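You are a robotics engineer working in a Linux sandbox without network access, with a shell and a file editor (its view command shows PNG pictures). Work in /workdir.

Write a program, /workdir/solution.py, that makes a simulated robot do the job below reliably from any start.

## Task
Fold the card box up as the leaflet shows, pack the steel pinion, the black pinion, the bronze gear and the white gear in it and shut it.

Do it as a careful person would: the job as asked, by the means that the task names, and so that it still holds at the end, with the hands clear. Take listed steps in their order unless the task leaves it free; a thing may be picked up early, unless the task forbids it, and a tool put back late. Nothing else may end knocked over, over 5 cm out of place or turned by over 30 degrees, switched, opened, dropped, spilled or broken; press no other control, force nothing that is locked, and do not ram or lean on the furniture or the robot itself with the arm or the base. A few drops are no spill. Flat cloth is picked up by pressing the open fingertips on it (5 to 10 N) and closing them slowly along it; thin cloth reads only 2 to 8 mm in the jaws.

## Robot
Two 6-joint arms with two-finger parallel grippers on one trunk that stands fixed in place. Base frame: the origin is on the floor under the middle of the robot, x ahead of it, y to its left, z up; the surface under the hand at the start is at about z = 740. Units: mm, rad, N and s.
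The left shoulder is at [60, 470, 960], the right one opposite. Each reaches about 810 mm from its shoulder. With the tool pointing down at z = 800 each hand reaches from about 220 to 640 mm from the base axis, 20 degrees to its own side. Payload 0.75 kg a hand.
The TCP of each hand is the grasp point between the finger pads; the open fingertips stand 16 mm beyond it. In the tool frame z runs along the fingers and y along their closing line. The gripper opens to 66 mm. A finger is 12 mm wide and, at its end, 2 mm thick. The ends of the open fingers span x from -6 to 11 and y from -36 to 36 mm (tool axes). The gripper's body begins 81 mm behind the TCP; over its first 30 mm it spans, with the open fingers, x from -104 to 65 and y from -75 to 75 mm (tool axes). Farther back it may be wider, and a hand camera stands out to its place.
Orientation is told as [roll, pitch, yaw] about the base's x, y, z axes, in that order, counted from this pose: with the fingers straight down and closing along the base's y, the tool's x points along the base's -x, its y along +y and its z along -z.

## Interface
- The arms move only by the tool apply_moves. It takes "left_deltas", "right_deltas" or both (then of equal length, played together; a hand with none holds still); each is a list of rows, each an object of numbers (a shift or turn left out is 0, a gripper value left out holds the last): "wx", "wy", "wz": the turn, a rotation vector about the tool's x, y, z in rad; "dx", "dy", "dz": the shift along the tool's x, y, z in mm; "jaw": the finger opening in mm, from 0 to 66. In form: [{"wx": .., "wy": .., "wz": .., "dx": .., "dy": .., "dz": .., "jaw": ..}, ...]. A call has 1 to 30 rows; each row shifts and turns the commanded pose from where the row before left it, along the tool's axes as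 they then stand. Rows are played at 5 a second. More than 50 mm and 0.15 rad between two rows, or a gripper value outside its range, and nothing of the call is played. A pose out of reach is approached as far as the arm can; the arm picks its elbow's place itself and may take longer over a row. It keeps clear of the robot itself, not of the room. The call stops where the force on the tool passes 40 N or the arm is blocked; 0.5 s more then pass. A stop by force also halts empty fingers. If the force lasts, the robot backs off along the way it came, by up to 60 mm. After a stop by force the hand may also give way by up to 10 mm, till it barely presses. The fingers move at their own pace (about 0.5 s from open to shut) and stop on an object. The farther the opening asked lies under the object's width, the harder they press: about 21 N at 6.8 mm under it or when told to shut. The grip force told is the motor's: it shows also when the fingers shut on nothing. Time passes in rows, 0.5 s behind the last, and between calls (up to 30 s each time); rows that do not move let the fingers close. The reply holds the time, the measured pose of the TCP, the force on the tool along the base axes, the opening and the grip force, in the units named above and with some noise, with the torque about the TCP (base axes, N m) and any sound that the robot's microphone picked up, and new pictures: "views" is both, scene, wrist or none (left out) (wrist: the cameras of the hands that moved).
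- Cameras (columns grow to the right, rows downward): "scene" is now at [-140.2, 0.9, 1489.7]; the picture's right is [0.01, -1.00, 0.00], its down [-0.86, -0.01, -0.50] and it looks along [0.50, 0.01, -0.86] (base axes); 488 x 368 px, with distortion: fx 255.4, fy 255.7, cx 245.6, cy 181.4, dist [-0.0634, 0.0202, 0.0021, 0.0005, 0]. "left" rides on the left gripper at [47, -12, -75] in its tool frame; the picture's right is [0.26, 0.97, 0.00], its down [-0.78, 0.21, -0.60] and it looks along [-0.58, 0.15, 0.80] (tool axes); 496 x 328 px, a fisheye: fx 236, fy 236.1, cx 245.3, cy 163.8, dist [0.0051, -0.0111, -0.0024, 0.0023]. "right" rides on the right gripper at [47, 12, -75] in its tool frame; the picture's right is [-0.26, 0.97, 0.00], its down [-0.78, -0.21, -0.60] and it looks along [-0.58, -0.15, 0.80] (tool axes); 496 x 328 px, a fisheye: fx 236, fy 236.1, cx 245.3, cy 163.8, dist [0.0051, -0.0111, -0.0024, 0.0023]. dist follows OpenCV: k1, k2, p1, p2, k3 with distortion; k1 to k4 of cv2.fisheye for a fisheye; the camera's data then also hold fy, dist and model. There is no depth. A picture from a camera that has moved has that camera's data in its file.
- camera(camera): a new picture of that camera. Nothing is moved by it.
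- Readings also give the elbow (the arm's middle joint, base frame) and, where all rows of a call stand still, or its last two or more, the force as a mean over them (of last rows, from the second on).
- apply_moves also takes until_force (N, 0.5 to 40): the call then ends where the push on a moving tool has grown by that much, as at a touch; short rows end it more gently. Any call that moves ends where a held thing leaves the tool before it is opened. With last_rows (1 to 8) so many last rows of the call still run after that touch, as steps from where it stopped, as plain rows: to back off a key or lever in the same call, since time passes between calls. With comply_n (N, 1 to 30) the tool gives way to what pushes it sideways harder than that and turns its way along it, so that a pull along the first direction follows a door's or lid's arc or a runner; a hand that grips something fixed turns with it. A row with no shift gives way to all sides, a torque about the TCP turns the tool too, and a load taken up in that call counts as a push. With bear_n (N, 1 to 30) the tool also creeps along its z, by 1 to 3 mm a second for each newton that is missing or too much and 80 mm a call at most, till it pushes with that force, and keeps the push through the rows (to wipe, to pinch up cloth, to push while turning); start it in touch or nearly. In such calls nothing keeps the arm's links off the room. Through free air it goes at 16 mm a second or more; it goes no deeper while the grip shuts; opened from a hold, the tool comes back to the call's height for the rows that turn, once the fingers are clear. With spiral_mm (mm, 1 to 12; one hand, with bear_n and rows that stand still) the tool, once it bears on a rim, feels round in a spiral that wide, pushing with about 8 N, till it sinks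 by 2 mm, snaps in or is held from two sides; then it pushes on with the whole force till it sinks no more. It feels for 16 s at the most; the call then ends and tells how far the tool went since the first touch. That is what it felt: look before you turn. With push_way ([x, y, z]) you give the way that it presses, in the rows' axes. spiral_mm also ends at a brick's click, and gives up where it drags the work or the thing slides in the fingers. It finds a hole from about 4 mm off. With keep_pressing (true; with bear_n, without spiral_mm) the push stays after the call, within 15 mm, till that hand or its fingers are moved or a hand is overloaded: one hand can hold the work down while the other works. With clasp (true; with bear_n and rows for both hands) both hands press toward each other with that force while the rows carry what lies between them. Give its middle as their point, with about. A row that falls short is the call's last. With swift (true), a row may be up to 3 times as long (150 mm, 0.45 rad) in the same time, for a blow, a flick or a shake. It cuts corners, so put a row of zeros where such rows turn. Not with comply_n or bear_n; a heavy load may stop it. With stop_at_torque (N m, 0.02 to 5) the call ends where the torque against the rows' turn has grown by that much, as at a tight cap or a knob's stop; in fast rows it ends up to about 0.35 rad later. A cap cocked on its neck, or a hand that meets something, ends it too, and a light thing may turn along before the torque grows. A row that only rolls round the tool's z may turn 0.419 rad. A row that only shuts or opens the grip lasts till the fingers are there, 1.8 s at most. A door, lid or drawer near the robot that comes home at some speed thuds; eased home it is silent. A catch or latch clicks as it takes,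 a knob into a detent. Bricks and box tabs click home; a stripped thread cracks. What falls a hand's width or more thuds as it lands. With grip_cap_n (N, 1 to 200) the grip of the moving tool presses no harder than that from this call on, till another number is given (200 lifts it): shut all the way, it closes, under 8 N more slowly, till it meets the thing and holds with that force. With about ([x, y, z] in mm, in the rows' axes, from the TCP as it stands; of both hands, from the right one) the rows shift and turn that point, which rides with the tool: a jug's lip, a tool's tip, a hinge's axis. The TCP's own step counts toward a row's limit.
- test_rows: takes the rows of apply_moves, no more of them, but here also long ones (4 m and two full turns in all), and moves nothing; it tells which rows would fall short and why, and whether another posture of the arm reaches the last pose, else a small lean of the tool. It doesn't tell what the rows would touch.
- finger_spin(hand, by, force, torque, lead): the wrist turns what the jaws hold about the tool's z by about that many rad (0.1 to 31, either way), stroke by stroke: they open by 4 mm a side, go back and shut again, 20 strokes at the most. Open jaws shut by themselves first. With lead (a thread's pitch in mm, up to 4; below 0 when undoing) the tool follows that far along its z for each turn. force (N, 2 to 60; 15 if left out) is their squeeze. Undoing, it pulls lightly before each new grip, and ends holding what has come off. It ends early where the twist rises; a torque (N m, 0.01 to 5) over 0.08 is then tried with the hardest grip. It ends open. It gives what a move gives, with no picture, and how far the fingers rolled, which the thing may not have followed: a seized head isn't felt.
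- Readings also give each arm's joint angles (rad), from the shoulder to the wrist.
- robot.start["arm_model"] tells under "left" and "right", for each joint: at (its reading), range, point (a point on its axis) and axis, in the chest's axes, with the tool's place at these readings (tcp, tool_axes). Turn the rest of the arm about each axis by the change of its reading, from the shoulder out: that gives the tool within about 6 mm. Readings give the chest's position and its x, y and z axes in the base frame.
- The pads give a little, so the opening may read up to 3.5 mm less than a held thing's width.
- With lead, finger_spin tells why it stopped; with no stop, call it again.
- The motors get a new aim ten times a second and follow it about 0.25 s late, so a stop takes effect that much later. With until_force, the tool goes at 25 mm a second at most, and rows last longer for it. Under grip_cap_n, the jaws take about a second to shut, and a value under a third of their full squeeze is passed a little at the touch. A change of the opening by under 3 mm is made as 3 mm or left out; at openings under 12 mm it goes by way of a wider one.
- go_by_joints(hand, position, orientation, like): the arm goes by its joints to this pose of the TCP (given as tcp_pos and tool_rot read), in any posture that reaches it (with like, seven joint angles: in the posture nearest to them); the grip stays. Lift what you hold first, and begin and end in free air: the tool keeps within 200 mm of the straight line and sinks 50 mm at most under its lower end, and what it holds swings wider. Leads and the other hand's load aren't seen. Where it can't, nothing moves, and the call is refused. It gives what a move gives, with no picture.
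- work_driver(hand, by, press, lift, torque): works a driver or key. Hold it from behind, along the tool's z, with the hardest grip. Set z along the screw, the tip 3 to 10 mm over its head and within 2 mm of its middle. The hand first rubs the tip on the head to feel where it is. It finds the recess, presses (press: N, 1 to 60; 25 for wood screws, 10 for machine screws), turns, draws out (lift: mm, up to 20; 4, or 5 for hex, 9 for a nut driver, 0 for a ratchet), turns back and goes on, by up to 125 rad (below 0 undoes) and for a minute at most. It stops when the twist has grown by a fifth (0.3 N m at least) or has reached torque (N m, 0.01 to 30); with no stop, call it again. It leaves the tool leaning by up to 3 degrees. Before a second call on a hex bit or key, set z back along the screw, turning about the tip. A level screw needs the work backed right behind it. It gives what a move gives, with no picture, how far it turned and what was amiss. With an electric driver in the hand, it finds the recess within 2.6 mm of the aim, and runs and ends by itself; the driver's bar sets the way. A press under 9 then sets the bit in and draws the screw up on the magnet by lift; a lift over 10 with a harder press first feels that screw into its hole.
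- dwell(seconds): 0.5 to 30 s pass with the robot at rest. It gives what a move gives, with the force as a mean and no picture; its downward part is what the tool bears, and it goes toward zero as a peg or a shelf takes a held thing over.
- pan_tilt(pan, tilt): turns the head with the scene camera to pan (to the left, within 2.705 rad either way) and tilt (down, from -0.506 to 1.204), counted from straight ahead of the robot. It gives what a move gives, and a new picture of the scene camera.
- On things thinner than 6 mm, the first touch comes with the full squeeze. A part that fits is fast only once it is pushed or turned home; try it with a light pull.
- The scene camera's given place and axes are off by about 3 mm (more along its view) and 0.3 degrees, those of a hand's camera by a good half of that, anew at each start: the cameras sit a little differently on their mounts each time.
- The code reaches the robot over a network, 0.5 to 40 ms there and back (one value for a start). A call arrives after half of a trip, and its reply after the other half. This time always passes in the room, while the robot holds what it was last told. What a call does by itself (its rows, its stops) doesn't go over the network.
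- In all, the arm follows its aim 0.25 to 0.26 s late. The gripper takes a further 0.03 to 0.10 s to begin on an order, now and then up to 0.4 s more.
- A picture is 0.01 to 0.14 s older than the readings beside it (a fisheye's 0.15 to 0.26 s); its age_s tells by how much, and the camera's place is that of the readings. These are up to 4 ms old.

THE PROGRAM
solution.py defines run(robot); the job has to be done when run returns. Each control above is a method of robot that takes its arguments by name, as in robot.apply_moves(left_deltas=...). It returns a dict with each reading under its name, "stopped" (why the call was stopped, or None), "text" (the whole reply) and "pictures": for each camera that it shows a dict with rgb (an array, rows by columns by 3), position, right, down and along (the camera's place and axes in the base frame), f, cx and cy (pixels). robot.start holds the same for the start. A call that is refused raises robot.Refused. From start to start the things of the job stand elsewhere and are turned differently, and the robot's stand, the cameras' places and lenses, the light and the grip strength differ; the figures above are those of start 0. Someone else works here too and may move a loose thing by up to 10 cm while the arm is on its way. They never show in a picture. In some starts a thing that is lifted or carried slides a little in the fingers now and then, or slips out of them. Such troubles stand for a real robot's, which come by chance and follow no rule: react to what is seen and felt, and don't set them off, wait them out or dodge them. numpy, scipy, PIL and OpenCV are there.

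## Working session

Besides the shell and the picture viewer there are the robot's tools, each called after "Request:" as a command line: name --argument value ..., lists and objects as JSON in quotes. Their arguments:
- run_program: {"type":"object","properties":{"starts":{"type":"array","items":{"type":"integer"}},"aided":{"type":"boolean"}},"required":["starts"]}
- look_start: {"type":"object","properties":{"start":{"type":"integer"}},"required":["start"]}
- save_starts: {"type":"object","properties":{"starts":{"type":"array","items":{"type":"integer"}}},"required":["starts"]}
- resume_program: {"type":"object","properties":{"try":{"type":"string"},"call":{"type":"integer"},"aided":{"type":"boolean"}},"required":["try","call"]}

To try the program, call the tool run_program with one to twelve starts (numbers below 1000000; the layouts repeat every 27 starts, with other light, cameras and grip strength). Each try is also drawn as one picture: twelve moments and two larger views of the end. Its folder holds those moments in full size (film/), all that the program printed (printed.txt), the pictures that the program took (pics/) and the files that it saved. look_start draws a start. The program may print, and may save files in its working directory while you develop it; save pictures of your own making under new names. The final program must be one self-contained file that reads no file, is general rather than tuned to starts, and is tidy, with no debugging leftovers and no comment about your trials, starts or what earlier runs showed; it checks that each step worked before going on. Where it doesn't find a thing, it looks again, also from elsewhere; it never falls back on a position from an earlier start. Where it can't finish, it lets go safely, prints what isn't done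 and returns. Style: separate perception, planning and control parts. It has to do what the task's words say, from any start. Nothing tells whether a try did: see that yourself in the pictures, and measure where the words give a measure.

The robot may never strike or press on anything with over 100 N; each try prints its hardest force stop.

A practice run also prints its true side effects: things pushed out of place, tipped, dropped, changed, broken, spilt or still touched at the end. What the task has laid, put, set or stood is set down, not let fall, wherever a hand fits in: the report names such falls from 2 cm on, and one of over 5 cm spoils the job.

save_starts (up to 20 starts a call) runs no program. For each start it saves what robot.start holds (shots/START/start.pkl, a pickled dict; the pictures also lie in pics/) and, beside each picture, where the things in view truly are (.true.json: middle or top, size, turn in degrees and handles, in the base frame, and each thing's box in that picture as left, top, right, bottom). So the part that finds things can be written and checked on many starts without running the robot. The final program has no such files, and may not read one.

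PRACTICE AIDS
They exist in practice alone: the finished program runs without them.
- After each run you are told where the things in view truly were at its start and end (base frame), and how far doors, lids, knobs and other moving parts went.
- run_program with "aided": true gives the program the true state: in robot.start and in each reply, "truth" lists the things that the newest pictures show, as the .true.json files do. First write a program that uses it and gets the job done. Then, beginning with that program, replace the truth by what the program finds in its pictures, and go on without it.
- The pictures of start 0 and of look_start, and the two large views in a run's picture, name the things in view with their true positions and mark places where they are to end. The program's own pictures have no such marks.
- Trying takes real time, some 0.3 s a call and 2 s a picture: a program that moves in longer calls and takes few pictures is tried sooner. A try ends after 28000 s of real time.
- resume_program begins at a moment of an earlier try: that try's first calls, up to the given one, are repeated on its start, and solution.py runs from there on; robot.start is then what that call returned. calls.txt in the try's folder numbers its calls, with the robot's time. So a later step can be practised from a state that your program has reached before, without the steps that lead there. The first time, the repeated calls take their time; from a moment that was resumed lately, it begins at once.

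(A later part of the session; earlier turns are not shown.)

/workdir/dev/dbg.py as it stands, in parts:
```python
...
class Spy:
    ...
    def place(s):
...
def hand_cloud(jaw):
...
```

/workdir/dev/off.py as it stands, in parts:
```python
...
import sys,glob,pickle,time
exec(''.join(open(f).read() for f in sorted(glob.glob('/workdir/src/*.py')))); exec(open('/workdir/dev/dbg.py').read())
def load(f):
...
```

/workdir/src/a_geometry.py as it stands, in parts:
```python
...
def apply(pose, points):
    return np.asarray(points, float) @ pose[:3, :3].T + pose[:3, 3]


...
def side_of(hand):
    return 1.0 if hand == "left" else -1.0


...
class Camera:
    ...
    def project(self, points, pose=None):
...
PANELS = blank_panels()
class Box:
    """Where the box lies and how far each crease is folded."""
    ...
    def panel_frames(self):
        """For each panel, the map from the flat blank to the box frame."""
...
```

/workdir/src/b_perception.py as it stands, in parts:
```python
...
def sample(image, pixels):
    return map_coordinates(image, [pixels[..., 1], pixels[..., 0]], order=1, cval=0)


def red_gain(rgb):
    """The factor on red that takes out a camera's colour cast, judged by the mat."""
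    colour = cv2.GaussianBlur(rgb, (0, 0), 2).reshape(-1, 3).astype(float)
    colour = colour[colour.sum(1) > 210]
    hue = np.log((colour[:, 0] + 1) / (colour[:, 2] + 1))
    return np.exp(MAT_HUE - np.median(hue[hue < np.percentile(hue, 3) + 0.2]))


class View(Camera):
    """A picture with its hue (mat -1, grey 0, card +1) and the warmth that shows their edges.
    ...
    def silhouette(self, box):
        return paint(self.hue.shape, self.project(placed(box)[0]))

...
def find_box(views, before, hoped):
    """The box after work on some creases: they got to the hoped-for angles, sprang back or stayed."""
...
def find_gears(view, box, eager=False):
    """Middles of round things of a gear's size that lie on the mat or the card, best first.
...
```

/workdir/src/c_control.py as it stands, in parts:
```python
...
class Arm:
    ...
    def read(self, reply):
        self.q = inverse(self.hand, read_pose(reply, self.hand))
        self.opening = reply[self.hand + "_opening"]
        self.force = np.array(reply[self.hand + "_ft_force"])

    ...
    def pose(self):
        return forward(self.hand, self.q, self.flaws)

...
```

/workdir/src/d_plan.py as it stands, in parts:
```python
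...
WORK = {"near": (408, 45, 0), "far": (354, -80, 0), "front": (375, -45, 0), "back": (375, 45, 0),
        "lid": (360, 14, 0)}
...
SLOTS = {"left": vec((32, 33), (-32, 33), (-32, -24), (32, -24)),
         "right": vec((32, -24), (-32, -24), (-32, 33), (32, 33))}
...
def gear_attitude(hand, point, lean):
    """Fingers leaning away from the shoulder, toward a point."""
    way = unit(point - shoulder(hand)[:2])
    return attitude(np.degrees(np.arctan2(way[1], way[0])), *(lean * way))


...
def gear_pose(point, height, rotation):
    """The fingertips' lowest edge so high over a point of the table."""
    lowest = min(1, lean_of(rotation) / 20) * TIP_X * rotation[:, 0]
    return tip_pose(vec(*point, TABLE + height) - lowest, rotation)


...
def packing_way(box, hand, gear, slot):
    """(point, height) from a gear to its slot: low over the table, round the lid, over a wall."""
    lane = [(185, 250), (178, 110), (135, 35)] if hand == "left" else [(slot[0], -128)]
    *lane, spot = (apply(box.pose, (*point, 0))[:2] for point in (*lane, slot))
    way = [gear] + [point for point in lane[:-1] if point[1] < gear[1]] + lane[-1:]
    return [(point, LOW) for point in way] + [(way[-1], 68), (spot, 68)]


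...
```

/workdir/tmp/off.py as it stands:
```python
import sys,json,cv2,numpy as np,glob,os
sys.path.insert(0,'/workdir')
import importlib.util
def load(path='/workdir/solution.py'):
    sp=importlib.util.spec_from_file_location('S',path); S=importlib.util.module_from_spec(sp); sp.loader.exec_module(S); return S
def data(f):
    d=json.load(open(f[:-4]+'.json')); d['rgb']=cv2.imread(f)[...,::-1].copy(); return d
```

```bash
cd /workdir && cat dev/dbg.py | head -90; cat > tmp/o2.py <<'E'
from off import *
from multiprocessing import Pool
import pickle
S=load()
ang={'near side':90,'far side':90,'near front ear':88,'far front ear':88,'near back ear':86,'far back ear':86,'front':90,'rim':90,'inner':90,'back':40,'lid':8,'near wing':89,'far wing':89,'flap':61}
def one(run):
    P=run+'/pics/'
    fs=sorted(glob.glob(P+'*.png'))
    names=[os.path.basename(f)[:-4] for f in fs]
    # packing: scene pictures directly followed by a hand picture, late in the run
    idx=[i for i in range(len(fs)-1) if 'scene' in names[i]]
    late=[]
    for i in reversed(idx[:-2]):
        late.append(i)
        if 'scene' in names[i+1] and len(late)>1: late.pop(); break
    late=late[::-1]
    g=S.red_gain(data([f for f in fs if 'scene' in f][1])['rgb'])
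    box=S.Box(S.WORK['lid'],ang); out=[]; rec=[]
    for k,i in enumerate(late):
        v=S.View(data(fs[i]),g,'scene')
        b0=box
        box,agree=S.find_box([v],box,{'back':40,'lid':8,'flap':61} if k==0 else {})
        gs=[S.apply(np.linalg.inv(box.pose),(*x,740))[:2] for x in S.find_gears(v,box)]
        ins=[x for x in gs if np.abs(x).max()<80]
        mv=np.linalg.norm(box.place[:2]-b0.place[:2]) if k else 0
        out.append('%d+%d%s'%(len(ins),len(gs)-len(ins),'(mv%.0f)'%mv if mv>2.5 else ''))
        rec.append((fs[i],g,box.place,box.angles,gs))
    return os.path.basename(run)+' '+' '.join(out)+'  '+' '.join('(%d,%d)'%tuple(x) for x in ins),rec
if __name__=='__main__':
    runs=sorted(sum([glob.glob('/workdir/runs/'+a) for a in sys.argv[1:]],[]))
    allrec=[]
    with Pool(4) as p:
        for line,rec in p.imap(one,runs): print(line,flush=True); allrec+=rec
    pickle.dump(allrec,open('/workdir/tmp/packrec.pkl','wb'))
E
cd tmp && nproc && OMP_NUM_THREADS=1 timeout 550 python3 o2.py '070_*' '071_*' '075_*'
```

```text
# ---- dev helpers
import pickle, json, os, time, sys, traceback
np.set_printoptions(precision=1, suppress=True, linewidth=200)
TRUE_NAMES={'front':'front wall','rim':'wall top','inner':'inner wall','back':'back wall','lid':'lid','flap':'lid flap','far side':'right side','near side':'left side','far wing':'right lid wing','near wing':'left lid wing','far back ear':'right back ear','near back ear':'left back ear','far front ear':'right front ear','near front ear':'left front ear'}
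SHORT={'front':'Fr','rim':'Rim','inner':'In','back':'Bk','lid':'Lid','flap':'Fl','far side':'fS','near side':'nS','far wing':'fW','near wing':'nW','far back ear':'fB','near back ear':'nB','far front ear':'fF','near front ear':'nF'}
GEARS=('steel pinion','black pinion','bronze gear','white gear')
DRY=False
def ints(v): return '('+','.join('%.0f'%x for x in v).replace('-0,','0,').replace('-0)','0)')+')'
class Spy:
    """counts calls, keeps the truth, writes log.txt"""
    def __init__(s, robot, n=0):
        s.r=robot; s.n=n; s.start=robot.start; s.Refused=robot.Refused; s.truth={}; s.fresh=set(); s.note(robot.start); s.job=None
        s.f=open('log.txt','w'); s.last={}; s.pics=0; s.joints=[]; s.gauge=np.eye(4)
    def log(s,*a): print(*a,file=s.f,flush=True)
    def note(s, r):
        s.t=r.get('t',getattr(s,'t',0))
        if 'truth' in r:
            s.fresh=set()
            for t in r['truth']: s.truth[t['name']]=t; s.fresh.add(t['name'])
    def where(s):
        f=sys._getframe(2); o=[]
        while f:
            if isinstance(f.f_locals.get('self'),Job) and f.f_code.co_name not in('attempt','do','fold','<lambda>'): o.append('%s:%d'%(f.f_code.co_name,f.f_lineno))
            f=f.f_back
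        return '<'.join(o[:2])
    def true_box(s):
        return s.gauge@table_frame(*s.place())
    def __getattr__(s, name):
        f=getattr(s.r,name)
        def g(**k):
            w=s.where(); r=f(**k); s.n+=1; s.note(r); job=s.job
            extra=[l for l in r['text'].split('\n') if not l.startswith(('t:','left_','right_','chest','head','truth','stops so far','left joints allow','right joints allow'))] if name!='camera' else []
            if name=='camera': s.pics+=1; name_='pic %s'%k['camera']
            else: name_=name if name!='apply_moves' else ''
            o='#%d %s %s'%(s.n,w,name_)
            P=s.true_box() if 'card box' in s.truth else job.box.pose if job.box is not None else np.eye(4)
            for h in HANDS:
                a=job.rig.arms[h]
                if h+'_deltas' in k or (name=='dwell' and a.pose[2,3]<TABLE+160):
                    q=inverse(h,read_pose(r,h)); inv=np.linalg.inv(P); t=apply(inv@forward(h,q,a.flaws),(TIP_X,0,TIP)); g=apply(inv@a.target,(TIP_X,0,TIP))
                    o+=' %s%s e%s F%s j%.0f'%(h[0].upper(),ints(t),ints(t-g),ints(r[h+'_ft_force']),r[h+'_opening'])
                    s.joints.append(dict(n=s.n,hand=h,name=name,where=w,q=q,before=a.q.copy(),cmd=inverse(h,a.aim),goal=a.goal.copy(),lead=a.lead.copy(),bias=a.bias.copy(),push=a.push.copy(),rows=len(k.get(h+'_deltas',[])),force=r[h+'_ft_force']))
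            print(o,s.changes(),' | '.join(extra)[:130],file=s.f,flush=True)
            return r
        return g
    def angles(s):
        return {k:s.truth['card box '+v]['now'] for k,v in TRUE_NAMES.items() if 'card box '+v in s.truth}
    def place(s):
        t=s.truth['card box']; c=np.array(t['centre'][:2]); yaw=np.radians(t['yaw'])
        A=[(0,0)];B=[c]
        for n,p in (('front wall',(0,-81.5)),('back wall',(0,81.5)),('left side',(-81.5,0)),('right side',(81.5,0))):
            if 'card box '+n in s.fresh: A.append(p); B.append(s.truth['card box '+n]['pivot'][:2])
        if len(A)>2:
            A=np.array(A,float);B=np.array(B,float);a,b=A-A.mean(0),B-B.mean(0); yaw=np.arctan2((a[:,0]*b[:,1]-a[:,1]*b[:,0]).sum(),(a*b).sum())
            c=B.mean(0)-turn(EZ*yaw)[:2,:2]@A.mean(0)
        return vec(*c,yaw)
    def state(s):
        if 'card box' not in s.truth: return {}
        t=s.truth['card box']; p=s.place()
        o={'box':(p[0],p[1],np.degrees(p[2]),t.get('tilt',0))}
        o.update({SHORT[k]:(v,) for k,v in s.angles().items()})
        o.update({g[:2]:(*s.truth[g]['centre'],s.truth[g].get('tilt',0)) for g in GEARS if g in s.truth})
        return o
    def changes(s):
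        o=[]
        for k,v in s.state().items():
            if k not in s.last or np.abs(np.subtract(v,s.last[k])).max()>=1.5: s.last[k]=v; o.append(k+(ints(v) if len(v)>1 else '=%.0f'%v))
        return ' '.join(o)
class Traced(Job):
    def __init__(s,robot):
        super().__init__(robot); robot.job=s; s.spy=robot; s.counts={}
    def save(s,name):
        d={k:v for k,v in s.__dict__.items() if k not in('rig','spy','scene','box','counts')}
        pickle.dump(dict(n=s.spy.n,job=d,box=(s.box.place,s.box.angles),arms={h:dict(a.__dict__) for h,a in s.rig.arms.items()},
            rig={k:v for k,v in s.rig.__dict__.items() if k not in('robot','arms','reply') and not callable(v)},truth=s.spy.truth,gauge=s.spy.gauge),open('state_%03d.pkl'%s.spy.n,'wb'))
        s.spy.log('== %d t%.0f %s'%(s.spy.n,s.spy.t,name))
    def load(s,st):
        s.__dict__.update(st['job']); s.box=Box(*st['box']); s.rig.__dict__.update(st['rig']); s.spy.truth={**st['truth'],**s.spy.truth}; s.spy.gauge=st['gauge']
        for h,a in s.rig.arms.items(): a.anchored=True; a.__dict__.update(st['arms'][h])
        [s.__dict__.setdefault(k,v) for k,v in (('packed',[]),('tried',[]),('presses',0))]
    def attempt(s,name,action,done,*a,**k):
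        def traced():
            s.save(name); s.counts[name]=s.counts.get(name,0)+1
            if name==STOP_AT or s.counts[name]>(MOST+5 if 'gears' in name else MOST): raise KeyboardInterrupt
            try: action()
            except Failure as e: s.spy.log('!! ',e); raise
        super().attempt(name,traced,done,*a,**k)
    def look(s,unsure=None):
        before=s.box; shots=[]; pic=s.rig.picture; err=None
        s.rig.picture=lambda *a,**k:(shots.append(pic(*a,**k)),seen.update({n:s.spy.truth[n] for n in s.spy.fresh}),shots[-1])[2]; seen={}
2
070_start340 4+0  (-28,-20) (34,-20) (29,35) (-31,31)
070_start341 4+0  (-27,-22) (36,34) (-32,33) (27,-21)
070_start345 3+0  (35,-21) (36,35) (-34,-22)
070_start346 4+0  (36,33) (-29,-25) (25,-26) (-27,36)
070_start347 4+0  (-28,35) (31,-22) (31,33) (-25,-23)
070_start348 4+0  (-27,-24) (36,34) (30,-22) (-26,33)
071_start1000 0+4 1+3 2+2 3+1 4+0  (-29,-25) (32,-21) (33,30) (-33,36)
071_start1001 0+4 1+3 2+2 3+1 3+0  (-30,34) (34,-22) (28,30)
071_start1002 0+3 1+2 2+1 3+0 3+0 3+0 3+0 3+0 3+0 3+0 3+0 3+0  (32,-22) (-30,36) (35,36)
071_start1003 0+4 1+3 2+2 3+1 4+0  (36,36) (-26,-24) (-30,36) (27,-24)
071_start1004 0+4 1+3 2+2 3+1 4+0  (-29,-23) (-29,32) (38,36) (27,-21)
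071_start1005 0+4 1+3 2+2 3+1 4+0  (34,-24) (-30,32) (-34,-24) (35,34)
071_start1006 0+4 1+3 2+2 3+1 4+0  (-29,-23) (-29,35) (31,-25) (36,33)
071_start1007 3+0  (33,-19) (9,38) (-35,-21)
071_start1008 0+4 1+3 2+2 3+1 4+0  (31,-21) (35,33) (-35,-20) (-32,36)
071_start1009 0+4 1+3 2+2 3+1 4+0  (39,-25) (35,34) (-36,-24) (-31,31)
071_start1010 0+4 0+4 1+3 2+2 3+1 4+0  (36,-24) (-29,36) (40,40) (-36,-25)
071_start1011 0+4 1+3 2+2 3+1 4+0  (-28,-21) (-28,36) (28,-20) (38,37)
075_start1012 0+4 1+3 2+2 3+1 4+0  (-28,-24) (-31,33) (30,-21) (31,37)
075_start1013 0+4 1+3 2+2 3+1 4+0  (34,36) (-28,-26) (28,-29) (-29,34)
075_start1014 0+4 1+3 2+2 3+1 4+0  (30,-23) (-31,34) (-36,-24) (35,33)
075_start1015 0+4 1+3 2+2 3+1 4+0  (33,-20) (-28,-21) (-34,32) (38,35)
075_start1016 0+4 1+3 1+3 2+2 3+1(mv18) 3+1 3+1 3+1 3+1  (40,-24) (-30,-28) (40,35)
075_start1017 0+4 1+3 2+2 3+1 4+0  (-28,-22) (36,-20) (-34,34) (33,36)
075_start1018 0+4 1+3 2+2 2+1 4+0  (-30,-25) (-31,32) (30,-23) (37,35)
075_start1019 0+4 1+3 2+2 3+1(mv8) 4+0  (-25,-27) (-20,34) (33,-23) (37,35)
075_start1020 0+4 1+3 2+2 3+1 4+0  (36,-20) (38,36) (-35,-25) (-30,35)
075_start1021 0+4 1+3 2+2 3+1 4+0  (35,-22) (-28,34) (-36,-24) (35,34)
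075_start1022 0+4 1+3 2+2 3+1 4+0  (-29,35) (36,-21) (-27,-22) (27,34)
075_start1023 0+4 1+3 2+2 3+1 4+0  (37,32) (-26,-25) (38,-23) (-34,31)
```

```bash
cd /workdir/tmp && cat > o3.py <<'E'
from off import *
import pickle
S=load()
rec=pickle.load(open('packrec.pkl','rb'))
ims=[]; last=None
for f,g,place,ang,gs in rec:
    run=f.split('/')[-3]
    if run!=last: print(run,'back %.0f lid %.0f'%(ang['back'],ang['lid']),end='; '); last=run
    if (len(gs)!=4 and '1002' not in run) or ('1019' in run and sum(np.abs(x).max()<80 for x in gs)==3):
        v=S.View(data(f),g,'scene'); box=S.Box(place,ang)
        c=v.project(box.pose[:3,3]).astype(int)
        im=cv2.resize(cv2.imread(f)[c[1]-45:c[1]+35,c[0]-50:c[0]+50],None,fx=4,fy=4,interpolation=cv2.INTER_CUBIC)
        for x in gs:
            p=(v.project(S.apply(box.pose,(*x,7)))-c+(50.5,45.5))*4; cv2.circle(im,tuple(p.astype(int).tolist()),3,(0,0,255),-1)
        cv2.putText(im,run+' '+os.path.basename(f)[:3],(3,14),0,0.5,(0,255,255),1); ims.append(im)
while len(ims)%3: ims.append(ims[0]*0)
cv2.imwrite('m1.png',np.vstack([np.hstack(ims[r*3:r*3+3]) for r in range(len(ims)//3)]))
E
python3 o3.py; sed -n 90,140p ../dev/dbg.py
```

```text
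070_start340 back 46 lid 31; 070_start341 back 45 lid 31; 070_start345 back 47 lid 28; 070_start346 back 47 lid 28; 070_start347 back 46 lid 30; 070_start348 back 45 lid 28; 071_start1000 back 33 lid 9; 071_start1001 back 31 lid 7; 071_start1002 back 33 lid 11; 071_start1003 back 33 lid 2; 071_start1004 back 36 lid 6; 071_start1005 back 32 lid 2; 071_start1006 back 34 lid 7; 071_start1007 back 30 lid 11; 071_start1008 back 28 lid 14; 071_start1009 back 33 lid -1; 071_start1010 back 31 lid 10; 071_start1011 back 27 lid 8; 075_start1012 back 32 lid 3; 075_start1013 back 30 lid 4; 075_start1014 back 31 lid 11; 075_start1015 back 30 lid 7; 075_start1016 back 31 lid 8; 075_start1017 back 32 lid 11; 075_start1018 back 31 lid 7; 075_start1019 back 32 lid 8; 075_start1020 back 33 lid 6; 075_start1021 back 35 lid 7; 075_start1022 back 33 lid 0; 075_start1023 back 36 lid 5;         s.rig.picture=lambda *a,**k:(shots.append(pic(*a,**k)),seen.update({n:s.spy.truth[n] for n in s.spy.fresh}),shots[-1])[2]; seen={}
        try: super().look(unsure)
        except Hopeless as e: err=e
        finally: del s.rig.picture
        true=s.spy.angles(); fresh={k:v for k,v in true.items() if 'card box '+TRUE_NAMES[k] in seen}; b=s.box; o='   LOOK (%.0f,%.0f,%.1f)'%(*b.place[:2],np.degrees(b.place[2])); place=None
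        if true:
            if (s.spy.gauge==np.eye(4)).all(): s.spy.gauge=b.pose@np.linalg.inv(table_frame(*s.spy.place())); o+=' gauge%s'%ints(10*(b.place-s.spy.place())*(1,1,57))
            T=s.spy.true_box(); place=vec(*T[:2,3],np.arctan2(T[1,0],T[0,0])); d=b.place-place; o+=' err(%.1f,%.1f,%.1f)'%(*d[:2],np.degrees(d[2]))
        s.spy.log(o,' '.join('%s=%.0f%s'%(SHORT[k],v,'[%+.0f%s]'%(v-true[k],'' if k in fresh else '?') if k in true and abs(v-true[k])>3 else '') for k,v in b.angles.items() if abs(v)>0.5 or abs(true.get(k,0))>3),err or '')
        gears={g:apply(s.spy.gauge,s.spy.truth[g]['centre']) for g in GEARS if g in s.spy.truth}
        pickle.dump(dict(views=[{k:v for k,v in x.__dict__.items() if k in('pose','focal','centre','dist','fisheye','rgb','name','q','given')} for x in shots],gains=s.rig.gains,before=(before.place,before.angles),unsure=unsure,place=place,true=true,fresh=list(fresh),gears=gears,doing=s.doing),open('look_%03d.pkl'%s.spy.n,'wb'))
        if USE_TRUTH: s.box=Box(place if np.abs(d*(1,1,100)).max()>3 else b.place,{**before.angles,**(unsure or {}),**fresh})
        elif err: raise err
USE_TRUTH=False
STOP_AT=None; MOST=3
def script(job):
    if STATE: job.look(); job.fold(); job.pack(); job.close()
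    else: job.do()
def run(robot):
    st=min([pickle.load(open(f,'rb')) for f in STATE],key=lambda st:sum(np.abs(st['arms'][h]['q']-inverse(h,read_pose(robot.start,h))).sum() for h in HANDS)) if STATE else None
    spy=Spy(robot,st['n'] if st else 0); job=Traced(spy); t0=time.time()
    if st: job.load(st)
    try: script(job); print('DONE')
    except KeyboardInterrupt: print('stopped at',job.doing)
    except (Failure,Hopeless,robot.Refused) as e: print('Not done:',job.doing,e); job.give_up()
    except Exception: print(traceback.format_exc()[-500:].replace('^',''))
    spy.log('end'); pickle.dump(spy.joints,open('joints.pkl','wb'))
    try: job.save('end')
    except Exception as e: print('no end state',repr(e)[:80])
    print('calls',spy.n,'pics',spy.pics,'t %.0f real %.0f'%(spy.t,time.time()-t0),{k.split(' ',1)[1]:v for k,v in job.counts.items() if v>1})

def hand_cloud(jaw):
    P=[]
    def box(x0,x1,y0,y1,z0,z1,s=8):
        g=[np.linspace(a,b,max(2,int(abs(b-a)/s)+1)) for a,b in((x0,x1),(y0,y1),(z0,z1))]
        G=np.stack(np.meshgrid(*g,indexing='ij'),-1); m=np.zeros(G.shape[:3],bool); m[[0,-1]]=1; m[:,[0,-1]]=1; m[:,:,[0,-1]]=1; P.append(G[m])
    for z in np.linspace(16,-75,24):
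        x0=np.interp(-z,[-16,52],[0,-30]); x1=np.interp(-z,[-16,52],[9,28]); yi=np.interp(-z,[-16,55],[0,5]); yo=np.interp(-z,[-16,30,55],[2,21,25])
        for s in (1,-1): box(x0,x1,s*(jaw/2+yi),s*(jaw/2+yo),z,z,6)
    box(-30,20,-76,76,-75,-125); box(-104,-45,-25,25,-88,-132); box(38,62,-25,25,-71,-92); box(-35,35,-35,35,-125,-230); box(-70,-30,-20,20,-110,-140)
    return np.vstack(P)
```

View /workdir/tmp/m1.png

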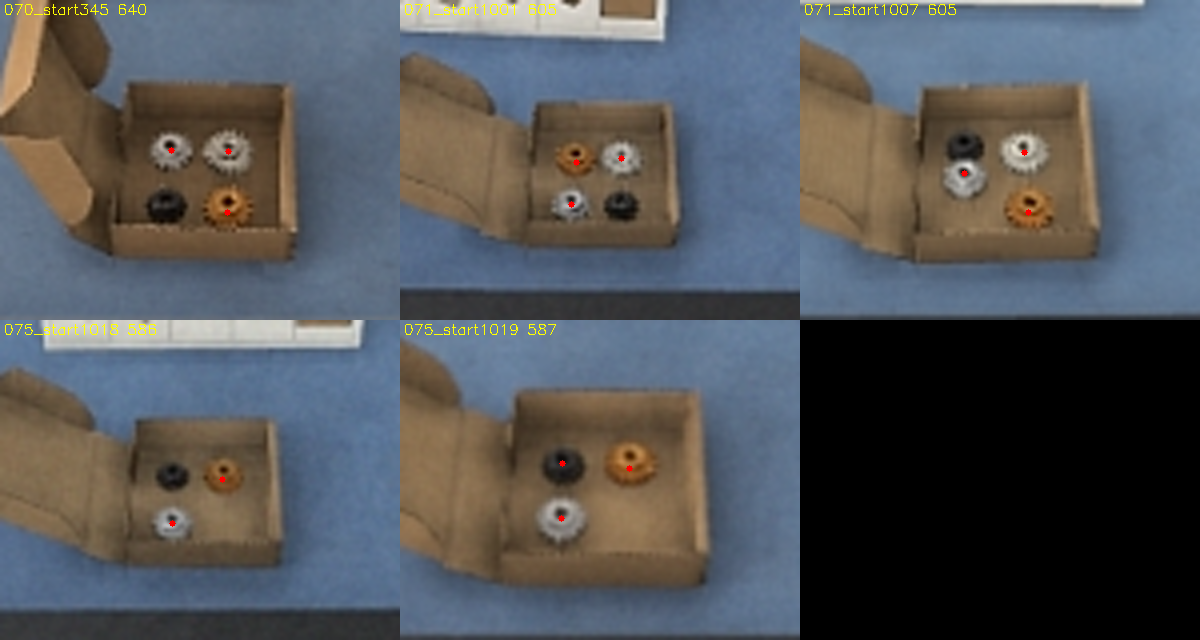

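```bash
cd /workdir/tmp && cat > o4.py <<'E'
from off import *
S=load()
src=open('/workdir/dev/dbg.py').read()
exec(src[src.index('def hand_cloud'):].split('\n\n\n')[0])
from scipy.spatial import cKDTree
def panel_pts(box):
    out={}
    for name,F in box.panel_frames().items():
        o=np.array(S.PANELS[name][3],np.float32); lo,hi=o.min(0),o.max(0)
        G=np.mgrid[lo[0]:hi[0]+.1:2,lo[1]:hi[1]+.1:2].reshape(2,-1).T
        G=np.array([p for p in G if cv2.pointPolygonTest(o,(float(p[0]),float(p[1])),False)>=0])
        P=np.vstack([np.c_[G,np.full(len(G),z)] for z in (0,2.9)])
        out[name]=cKDTree(S.apply(box.pose@F,P))
    return out
if __name__=='__main__':
  for back,lid in ((32,8),(40,14)):
    ang={'near side':90,'far side':90,'near front ear':88,'far front ear':88,'near back ear':86,'far back ear':86,'front':90,'rim':90,'inner':90,'back':back,'lid':lid,'near wing':89,'far wing':89,'flap':61}
    box=S.Box(S.WORK['lid'],ang); T=panel_pts(box); del T['floor']
    for hand in S.HANDS:
        rot=S.gear_attitude(hand,box.place[:2],S.PACK_LEAN)
        for slot in S.SLOTS[hand]:
            way=S.packing_way(box,hand,np.array([560,450*S.side_of(hand)]),slot); way=way+[(way[-1][0],3)]
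            o=[]
            for jaw in (22,34,50):
                C=hand_cloud(jaw); best=(99,)
                for k,((a,h),(b,g)) in enumerate(zip(way,way[1:])):
                    for s in np.linspace(0,1,12):
                        P=S.apply(S.gear_pose(a+s*(b-a),S.DISC+h+s*(g-h),rot),C)
                        for n,t in T.items():
                            d,_=t.query(P,distance_upper_bound=40); i=d.argmin()
                            if d[i]<best[0]: best=(round(d[i]),n,'leg%d'%k,round(s,1),tuple(C[i].round().astype(int).tolist()))
                o.append('j%d %s'%(jaw,best))
            print(back,hand,slot,' '.join(o).replace('np.float64',''))
E
timeout 550 python3 o4.py
```

```text
32 left [32. 33.] j22 (9, 'far back ear', 'leg5', (1.0), (22, 32, -31)) j34 (7, 'far back ear', 'leg5', (1.0), (22, 38, -31)) j50 (2, 'far back ear', 'leg5', (1.0), (21, 45, -28))
32 left [-32.  33.] j22 (8, 'near side', 'leg5', (1.0), (22, -32, -31)) j34 (4, 'near side', 'leg5', (1.0), (22, -38, -31)) j50 (1, 'near side', 'leg5', (1.0), (20, -43, -24))
32 left [-32. -24.] j22 (8, 'near side', 'leg5', (1.0), (22, -32, -31)) j34 (4, 'near side', 'leg5', (1.0), (22, -38, -31)) j50 (1, 'near side', 'leg5', (1.0), (20, -43, -24))
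32 left [ 32. -24.] j22 (15, 'far side', 'leg5', (1.0), (-17, 29, -24)) j34 (11, 'far side', 'leg5', (1.0), (-17, 35, -24)) j50 (5, 'far side', 'leg5', (1.0), (-16, 42, -20))
32 right [ 32. -24.] j22 (12, 'inner', 'leg3', (1.0), (23, -33, -35)) j34 (9, 'inner', 'leg3', (1.0), (22, -38, -31)) j50 (5, 'far side', 'leg3', (1.0), (-16, -42, -20))
32 right [-32. -24.] j22 (8, 'near side', 'leg3', (1.0), (22, 32, -31)) j34 (4, 'near side', 'leg3', (1.0), (22, 38, -31)) j50 (1, 'near side', 'leg3', (1.0), (20, 43, -24))
32 right [-32.  33.] j22 (8, 'near side', 'leg3', (1.0), (22, 32, -31)) j34 (4, 'near side', 'leg3', (1.0), (22, 38, -31)) j50 (1, 'near side', 'leg3', (1.0), (20, 43, -24))
32 right [32. 33.] j22 (15, 'far side', 'leg3', (1.0), (-17, -29, -24)) j34 (11, 'far side', 'leg3', (1.0), (-17, -35, -24)) j50 (5, 'far side', 'leg3', (1.0), (-16, -42, -20))
40 left [32. 33.] j22 (9, 'far back ear', 'leg5', (1.0), (22, 32, -31)) j34 (7, 'far back ear', 'leg5', (1.0), (22, 38, -31)) j50 (2, 'far back ear', 'leg5', (1.0), (21, 45, -28))
40 left [-32.  33.] j22 (8, 'near side', 'leg5', (1.0), (22, -32, -31)) j34 (4, 'near side', 'leg5', (1.0), (22, -38, -31)) j50 (1, 'near side', 'leg5', (1.0), (20, -43, -24))
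40 left [-32. -24.] j22 (8, 'near side', 'leg5', (1.0), (22, -32, -31)) j34 (4, 'near side', 'leg5', (1.0), (22, -38, -31)) j50 (1, 'near side', 'leg5', (1.0), (20, -43, -24))
40 left [ 32. -24.] j22 (15, 'far side', 'leg5', (1.0), (-17, 29, -24)) j34 (11, 'far side', 'leg5', (1.0), (-17, 35, -24)) j50 (5, 'far side', 'leg5', (1.0), (-16, 42, -20))
40 right [ 32. -24.] j22 (12, 'inner', 'leg3', (1.0), (23, -33, -35)) j34 (9, 'inner', 'leg3', (1.0), (22, -38, -31)) j50 (5, 'far side', 'leg3', (1.0), (-16, -42, -20))
40 right [-32. -24.] j22 (8, 'near side', 'leg3', (1.0), (22, 32, -31)) j34 (4, 'near side', 'leg3', (1.0), (22, 38, -31)) j50 (1, 'near side', 'leg3', (1.0), (20, 43, -24))
40 right [-32.  33.] j22 (8, 'near side', 'leg3', (1.0), (22, 32, -31)) j34 (4, 'near side', 'leg3', (1.0), (22, 38, -31)) j50 (1, 'near side', 'leg3', (1.0), (20, 43, -24))
40 right [32. 33.] j22 (15, 'far side', 'leg3', (1.0), (-17, -29, -24)) j34 (11, 'far side', 'leg3', (1.0), (-17, -35, -24)) j50 (5, 'far side', 'leg3', (1.0), (-16, -42, -20))
```

```bash
cd /workdir && grep -l "put:" runs/0[67]*/log.txt | wc -l; grep -H "put:.* box(" runs/0[567]*/log.txt | cut -c1-220 | head -20; echo; f=$(ls runs/069_*/log.txt | head -1); grep "put:" $f | tail -24 | cut -c1-170
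```

```text
70
runs/065_start58/log.txt:#484 put:1255<carry:1261  L(36,28,18) e(3,-3,3) F(-2,1,-3) j35 box(359,19,0,0) bl(394,55,752,0) 
runs/066_start11/log.txt:#490 put:1275<carry:1281  L(31,29,16) e(-1,-1,2) F(-1,1,-7) j35 box(365,8,0,0) br(398,42,752,0) 
runs/066_start115/log.txt:#121 put:1271<carry:1281  R(77,-456,15) e(-3,2,-4) F(-3,2,2) j24 box(330,-46,11,0) br(494,-480,754,0) 
runs/067_start30/log.txt:#481 put:1292<carry:1302  L(49,33,17) e(1,2,-4) F(2,-2,6) j23 box(343,11,0,0) st(390,47,753,1) 
runs/067_start30/log.txt:#486 put:1296<carry:1302  L(45,29,19) e(1,-2,2) F(2,-1,-4) j35 box(346,12,0,0) st(390,47,752,0) 

#514 put:1293<carry:1303  R(33,-24,18) e(-2,-1,-3) F(12,16,-5) j23 wh(392,-7,754,1) 
#515 put:1293<carry:1303  R(34,-23,19) e(-1,-1,-3) F(3,4,-6) j23  
#516 put:1293<carry:1303  R(35,-23,21) e(0,0,-0) F(0,0,-7) j23 wh(394,-6,757,0) 
#517 put:1296<carry:1303  R(33,-24,16) e(-2,-1,1) F(4,4,9) j23 wh(392,-7,752,0) 
#518 put:1297<carry:1303  R(34,-21,20) e(2,3,4) F(9,11,-6) j35  
#519 put:1298<carry:1303  R(34,-24,85) e(-1,-1,-1) F(-2,-1,-7) j35  
#530 put:1293<carry:1303  L(33,30,20) e(-2,0,-2) F(2,-2,2) j23 st(393,53,757,0) 
#531 put:1293<carry:1303  L(34,31,19) e(-1,1,-3) F(9,-12,-6) j23  
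#532 put:1293<carry:1303  L(36,31,20) e(1,1,-2) F(-2,3,-8) j23 st(395,53,758,0) 
#533 put:1293<carry:1303  L(36,31,20) e(1,1,-1) F(3,-1,-8) j23  
#534 put:1296<carry:1303  L(35,31,15) e(0,1,-1) F(3,-2,6) j23 st(395,54,753,0) 
#535 put:1297<carry:1303  L(36,30,16) e(0,-1,1) F(-1,2,-5) j35 st(392,52,752,0) 
#536 put:1298<carry:1303  L(35,31,85) e(-1,1,-1) F(-2,2,-8) j35  
#547 put:1293<carry:1303  L(-31,31,49) e(-2,1,-1) F(2,-2,4) j23 bl(328,54,787,0) 
#548 put:1293<carry:1303  L(-31,31,21) e(-3,1,-1) F(3,-2,4) j23 bl(328,54,759,0) 
#549 put:1293<carry:1303  L(-30,30,20) e(-1,0,-1) F(-8,12,2) j23 bl(329,52,758,0) 
#550 put:1296<carry:1303  L(-30,31,14) e(-1,1,-1) F(3,-5,13) j23 bl(329,53,752,0) 
#551 put:1297<carry:1303  L(-29,30,15) e(1,-1,1) F(-2,3,-4) j35  
#552 put:1298<carry:1303  L(-30,30,82) e(-1,0,-4) F(0,2,-6) j35  
#564 put:1293<carry:1303  R(-31,-25,17) e(-2,-3,-5) F(0,-3,3) j23 br(328,-8,753,1) 
#565 put:1293<carry:1303  R(-29,-22,20) e(0,0,-1) F(-2,-5,-6) j23 br(331,-6,756,0) 
#566 put:1296<carry:1303  R(-29,-22,16) e(0,0,1) F(-3,-7,11) j23 br(330,-5,752,0) 
#567 put:1297<carry:1303  R(-28,-17,20) e(1,5,4) F(-3,-6,-4) j35  
#568 put:1298<carry:1303  R(-30,-21,82) e(-1,1,-4) F(-2,-2,-7) j35  
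```

```bash
cd /workdir && grep -B8 -A8 "^#481 " runs/067_start30/log.txt | cut -c1-200; echo; grep -B8 -A3 "^#484 " runs/065_start58/log.txt | cut -c1-200; echo; grep -B8 -A3 "^#490 " runs/066_start11/log.txt | cut -c1-200; grep -H "box(" runs/0[67]*/log.txt | grep "put:\|carry:\|pick:" | wc -l
```

```text
#473 pick:1271<pack_one:1355  L(177,374,70) e(0,1,-5) F(-12,2,0) j66  
#474 pick:1271<pack_one:1355 pic left  
#475 pick:1276<pack_one:1355  L(175,374,10) e(-2,2,-6) F(0,0,4) j56  
#476 pick:1276<pack_one:1355  L(177,372,13) e(-1,0,-3) F(12,-2,-5) j56  
#477 pick:1276<pack_one:1355  L(179,373,16) e(1,1,-0) F(-1,1,-6) j56  
#478 pick:1277<pack_one:1355  L(179,373,16) e(1,0,0) F(0,0,-5) j31  
#479 pick:1278<pack_one:1355  L(179,373,13) e(1,0,0) F(6,0,8) j31  
#480 pick:1279<pack_one:1355  L(179,373,13) e(0,0,-0) F(0,1,-5) j23  
#481 put:1292<carry:1302  L(49,33,17) e(1,2,-4) F(2,-2,6) j23 box(343,11,0,0) st(390,47,753,1) 
#482 put:1292<carry:1302  L(48,32,17) e(0,1,-4) F(10,-12,-6) j23  
#483 put:1292<carry:1302  L(47,33,17) e(-1,1,-4) F(10,-13,-7) j23 st(388,46,753,1) 
#484 put:1292<carry:1302  L(47,32,20) e(0,0,-2) F(9,-11,-7) j23 st(389,46,756,0) 
#485 put:1295<carry:1302  L(47,33,17) e(0,1,1) F(2,-2,9) j23 st(388,46,752,0) 
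#486 put:1296<carry:1302  L(45,29,19) e(1,-2,2) F(2,-1,-4) j35 box(346,12,0,0) st(390,47,752,0) 
#487 put:1297<carry:1302  L(45,29,85) e(0,-1,-1) F(-1,0,-6) j35  
#488 let_go:1224<pack:1092  L(45,30,86) e(0,-1,0) F(0,0,-6) j35  
#489 let_go:1226<pack:1092  L(-51,508,168) e(-2,-1,-2) F(1,-1,4) j66  

#476 pick:1235<pack_one:1313  L(159,429,18) e(0,-1,0) F(12,1,-6) j56  
#477 pick:1236<pack_one:1313  L(159,428,18) e(0,-1,1) F(6,1,-6) j31  
#478 pick:1237<pack_one:1313  L(156,428,11) e(-3,-2,-2) F(6,1,5) j31  
#479 pick:1238<pack_one:1313  L(155,426,11) e(-1,-2,0) F(11,1,-6) j23 bl(512,447,750,1) 
#480 put:1251<carry:1261  L(30,32,17) e(-3,2,-4) F(2,-4,2) j23 bl(387,54,755,1) 
#481 put:1251<carry:1261  L(31,32,20) e(-2,1,-2) F(-7,7,1) j23 bl(389,54,757,0) 
#482 put:1251<carry:1261  L(34,31,21) e(1,1,-0) F(-6,7,-1) j23 bl(391,53,759,0) 
#483 put:1254<carry:1261  L(34,32,15) e(1,2,-0) F(-1,2,8) j23 bl(391,54,753,0) 
#484 put:1255<carry:1261  L(36,28,18) e(3,-3,3) F(-2,1,-3) j35 box(359,19,0,0) bl(394,55,752,0) 
#485 put:1256<carry:1261  L(34,29,85) e(2,-1,-1) F(-2,2,-6) j35  
#486 let_go:1183<pack:1054  L(34,28,86) e(2,-1,0) F(-1,2,-6) j35  
#487 let_go:1185<pack:1054  L(-62,503,170) e(1,1,-0) F(1,0,5) j66  

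#482 pick:1257<pack_one:1334  L(194,421,11) e(-1,2,-2) F(4,0,7) j31  
#483 pick:1258<pack_one:1334  L(194,422,11) e(0,0,0) F(3,0,-5) j24  
#484 put:1271<carry:1281  L(33,30,18) e(-1,0,-4) F(3,-3,1) j24 br(395,39,756,0) 
#485 put:1271<carry:1281  L(34,31,16) e(-1,1,-5) F(10,-12,-8) j24  
#486 put:1271<carry:1281  L(34,32,20) e(-1,1,-1) F(-1,2,-8) j24 br(396,40,758,0) 
#487 put:1271<carry:1281  L(37,28,25) e(2,-2,3) F(8,-10,-7) j24 br(399,36,763,1) 
#488 put:1271<carry:1281  L(34,30,23) e(-1,0,1) F(-8,9,0) j24 br(396,39,761,0) 
#489 put:1274<carry:1281  L(33,32,14) e(-2,1,-1) F(4,-5,8) j24 br(395,40,753,0) 
#490 put:1275<carry:1281  L(31,29,16) e(-1,-1,2) F(-1,1,-7) j35 box(365,8,0,0) br(398,42,752,0) 
#491 put:1276<carry:1281  L(32,29,84) e(-1,1,-2) F(-1,2,-6) j35  
#492 let_go:1203<pack:1071  L(32,29,85) e(-1,1,-1) F(0,0,-7) j35  
#493 let_go:1205<pack:1071  L(-64,507,167) e(-2,-2,-3) F(1,0,5) j66  
6
```

```bash
cd /workdir && ls -d runs/* | wc -l; grep -H "has been moved" runs/*/printed.txt runs/*/log.txt | cut -c1-160 | head; echo; grep -h "" runs/0[67]*/printed.txt | grep ": " | sed 's/[0-9]\+/N/g' | cut -c1-120 | sort | uniq -c | sort -rn | head -20; cat tmp/g6.py | head -50
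```

```text
182
runs/065_start115/printed.txt:folding the far wing: the box has been moved
runs/065_start201/printed.txt:shutting the lid: the box has been moved
runs/065_start201/printed.txt:shutting the lid: the box has been moved
runs/065_start229/printed.txt:folding the far wing: the box has been moved
runs/065_start286/printed.txt:folding the far wing: the box has been moved
runs/065_start29/printed.txt:shutting the lid: the box has been moved
runs/065_start29/printed.txt:shutting the lid: the box has been moved
runs/065_start314/printed.txt:shutting the lid: the box has been moved
runs/065_start314/printed.txt:shutting the lid: the box has been moved
runs/065_start115/log.txt:!!  the box has been moved

     31 calls N pics N t N real N {'the gears aside': N, 'the gears': N}
     24 AttributeError: Can't get local object 'script.<locals>.tuck_flap'
     21 shutting the lid: stopped in row N (left hand): the force on the tool passed its limit at N N (the readings are from aft
     19 calls N pics N t N real N {'the gears aside': N, 'the gears': N, 'the lid': N}
     15 packing the gears: INJECTED drop
     13 packing the gears: no gear is in the fingers
     13     if job.box is not None: job.save('end')
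     11 packing the gears: a pose was out of reach
     10 shutting the lid: INJECTED before tuck
     10 locking the front wall: INJECTED before pull
      9 setting the gears aside: no gear is in the fingers
      8 setting the gears aside: the gear is no longer there
      7 setting the gears aside: stopped in row N (left hand): the held thing left the tool; the commanded pose is now the measu
      6 shutting the lid: the box has been moved
      6 calls N pics N t N real N {'the gears aside': N, 'the front wall': N, 'the gears': N, 'the lid': N}
      5 shutting the lid: a wing has caught on a side wall
      5 setting the gears aside: stopped in row N (right hand): the held thing left the tool; the commanded pose is now the meas
      5 packing the gears: the gear is no longer there
      4 packing the gears: stopped in row N (right hand): the held thing left the tool; the commanded pose is now the measured o
      4 folding the far wing: stopped in row N (left hand): the arm was blocked; the commanded pose is now the measured one
exec(open('/workdir/dev/off.py').read())
MARGIN=0; SC=[]
def sc(p): return max([s for m,s in SC if np.linalg.norm(m-p)<22]+[0])
for f,p in (('066_start115/look_481',(547,179)),('066_start115/look_442',(547,165)),('066_start11/look_456',(580,290)),('066_start11/look_417',(590,300)),('065_start314/look_084',(690,-590)),('067_start63/look_459',(588,311)),('065_start229/look_466',(587,260)),('065_start229/look_466',(575,-251)),('069_start336/look_441',(590,310))):
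    d=load('runs/%s.pkl'%f); b=Box(d['place'],{**d['before'][1],**d['true']}); SC.clear(); find_gears(d['views'][0],b); print(f,'%.2f'%sc(p))
rng=np.random.default_rng(0); out={}
for r in sorted(glob.glob('runs/067_start*'))+sorted(glob.glob('runs/070_start*')):
    d=load(sorted(glob.glob(r+'/look_*.pkl'))[0]); v=d['views'][0]; b=Box(d['place']); g0=find_gears(v,b)
    grid,pixels=v.table_grid((100,-660),(900,660),2.0,7); fo,kn=foreign_share(v,b,pixels); L=leaflet_in(v,pixels,fo,kn)*(kn>0.5)*(np.abs(grid[...,1])<330)*(grid[...,0]>500)*(grid[...,0]<700)
    cols=np.flatnonzero(L.any(0))
    for name,p in d['gears'].items():
        p=min(g0,key=lambda g:np.linalg.norm(g-p[:2]))
        c=rng.choice(cols[10:-10]); edge=grid[np.flatnonzero(L[:,c])[0],c]; R={'st':21,'bl':18,'br':22,'wh':26}[name[:2]]
        q=edge-(R+rng.uniform(-5,2),0)
        if min(np.linalg.norm(q-g) for g in g0)<60: continue
        a,t=v.project((*p,747)),v.project((*q,747)); M=np.float32([[1,0,t[0]-a[0]],[0,1,t[1]-a[1]]])
        m=np.zeros(v.rgb.shape[:2],np.float32); ang=np.linspace(0,2*np.pi,30); poly=v.project(np.c_[p[0]+2+(R+3)*np.cos(ang),p[1]+R*np.sin(ang),np.full(30,747)])
        cv2.fillPoly(m,[np.int32(poly*8)],1,shift=3); m=cv2.warpAffine(m,M,m.shape[::-1])[...,None]; im=v.rgb*(1-m)+m*cv2.warpAffine(v.rgb,M,m.shape[1::-1])
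        data=dict(right=v.pose[:3,0],down=v.pose[:3,1],along=v.pose[:3,2],position=v.pose[:3,3],f=v.focal[0],fy=v.focal[1],cx=v.centre[0],cy=v.centre[1],dist=v.dist,rgb=im.astype(np.uint8))
        SC.clear(); G=find_gears(View(data,d['gains']['scene'],'scene'),b); e=min(G,key=lambda g:np.linalg.norm(g-q))-q
        out.setdefault(name,[]).append('%.2f%s'%(sc(q),ints(e)))
for k,v in out.items(): print(k,*v)
```

```bash
cd /workdir && cp -r src bak/src_075b 2>/dev/null; cat dev/off.py; cat tmp/g5.py | head -30; cd tmp && cat > o5.py <<'E'
from off import *
import pickle
S=load()
rec=pickle.load(open('packrec.pkl','rb'))
rows=[]
for f,g,place,ang,gs in rec:
    if sum(np.abs(x).max()<80 for x in gs)<3: continue
    v=S.View(data(f),g,'scene'); box=S.Box(place,ang); card=v.silhouette(box)
    light=v.colour.sum(-1); med=np.median(light[(v.hue>0.7)&(card>0)])
    G=np.dstack(np.mgrid[-55:75:2,-75:75:2]); px=v.project(S.apply(box.pose,np.dstack([G,np.full(G.shape[:2],7)])))
    L=S.sample(light,px)/med; H=S.sample(v.hue,px)
    c=G[np.unravel_index(cv2.blur(L,(9,9)).argmin(),L.shape)]; d=np.linalg.norm(G-c,axis=-1)
    er=cv2.erode(card,np.ones((3,3)))>0
    cardpx=light[er&(np.abs(v.hue-1.35)<0.5)]/med
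    rows.append((*np.percentile(L[d<16],(10,50,90)),*np.percentile(H[d<16],(10,50,90)),*np.percentile(cardpx,(1,3,10))))
np.set_printoptions(precision=2,suppress=True); rows=np.array(rows); print(np.percentile(rows,(0,10,50,90,100),axis=0))
E
python3 o5.py
```

```text
# offline helpers for look pickles
import sys,glob,pickle,time
exec(''.join(open(f).read() for f in sorted(glob.glob('/workdir/src/*.py')))); exec(open('/workdir/dev/dbg.py').read())
def load(f):
    d=pickle.load(open(f,'rb')); vs=[]
    for v in d['views']:
        data=dict(right=v['pose'][:3,0],down=v['pose'][:3,1],along=v['pose'][:3,2],position=v['pose'][:3,3],f=v['focal'][0],fy=v['focal'][1],cx=v['centre'][0],cy=v['centre'][1],dist=v['dist'],model='fisheye' if v['fisheye'] else '',rgb=v['rgb'])
        vs.append(View(data,d['gains'][v['name']],v['name'],v['q']))
    d['views']=vs; return d
def overlay(view,boxes,scale=4,edges=None,pad=25):
    px=view.project(placed(boxes[0],...)[0]); lo=np.maximum(px.min(0)-pad,0).astype(int); hi=np.minimum(px.max(0)+pad,view.rgb.shape[1::-1]).astype(int)
    im=cv2.resize(view.rgb[lo[1]:hi[1],lo[0]:hi[0]],None,fx=scale,fy=scale,interpolation=cv2.INTER_CUBIC)
    for b,c in zip(boxes,((0,255,0),(255,0,0),(255,255,0))):
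        p=(view.project(placed(b,...)[0])-lo+.5)*scale-.5
        for i in range(len(PANELS)): cv2.polylines(im,[np.round(p[FACE==2*i+1]*8).astype(np.int32)],True,c,1,cv2.LINE_AA,3)
    if edges is not None:
        for p in (edges.pixels-lo+.5)*scale-.5: cv2.circle(im,tuple(np.round(p).astype(int)),1,(255,255,255),-1)
    return im
def save(name,ims):
    h=max(i.shape[0] for i in ims); cv2.imwrite(name,np.hstack([np.pad(i,((0,h-i.shape[0]),(0,4),(0,0))) for i in ims])[...,::-1])
exec(open('/workdir/dev/off.py').read())
ims=[]
for f,k in (('runs/066_start115/look_481.pkl',0),('runs/066_start11/look_456.pkl',0),('runs/065_start314/look_084.pkl',0)):
    d=load(f); v=d['views'][k]; b=Box(d['place'],{**d['before'][1],**d['true']})
    grid,pixels=v.table_grid((100,-660),(900,660),2.0,7); fo,kn=foreign_share(v,b,pixels)
    light = sample(v.colour.sum(-1), pixels)
    pale = (cv2.blur(light, (15, 15)) > 0.6 * np.average(light, weights=kn + 1e-9))
    rgb=np.dstack([sample(v.rgb[...,c].astype(np.float32),pixels) for c in range(3)]).astype(np.uint8)
    m=np.dstack([fo*255,pale*155,kn*190]).astype(np.uint8)
    for g in find_gears(v,b): cv2.circle(rgb,(int((g[1]+660)/2),int((g[0]-100)/2)),14,(255,0,0),1)
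    ims.append(cv2.resize(np.hstack([rgb[::-1,::-1],m[::-1,::-1]]),None,fx=.8,fy=.8))
save('tmp/a.png',[np.vstack(ims)])
[[ 0.24  0.34  0.49 -0.08  0.24  0.86  0.45  0.56  0.69]
 [ 0.26  0.36  0.54  0.01  0.31  0.89  0.51  0.57  0.71]
 [ 0.31  0.41  0.62  0.08  0.55  1.03  0.58  0.65  0.74]
 [ 0.34  0.49  0.7   0.19  0.83  1.14  0.63  0.71  0.78]
 [ 0.7   0.72  0.85  1.09  1.13  1.33  0.66  0.72  0.79]]
```

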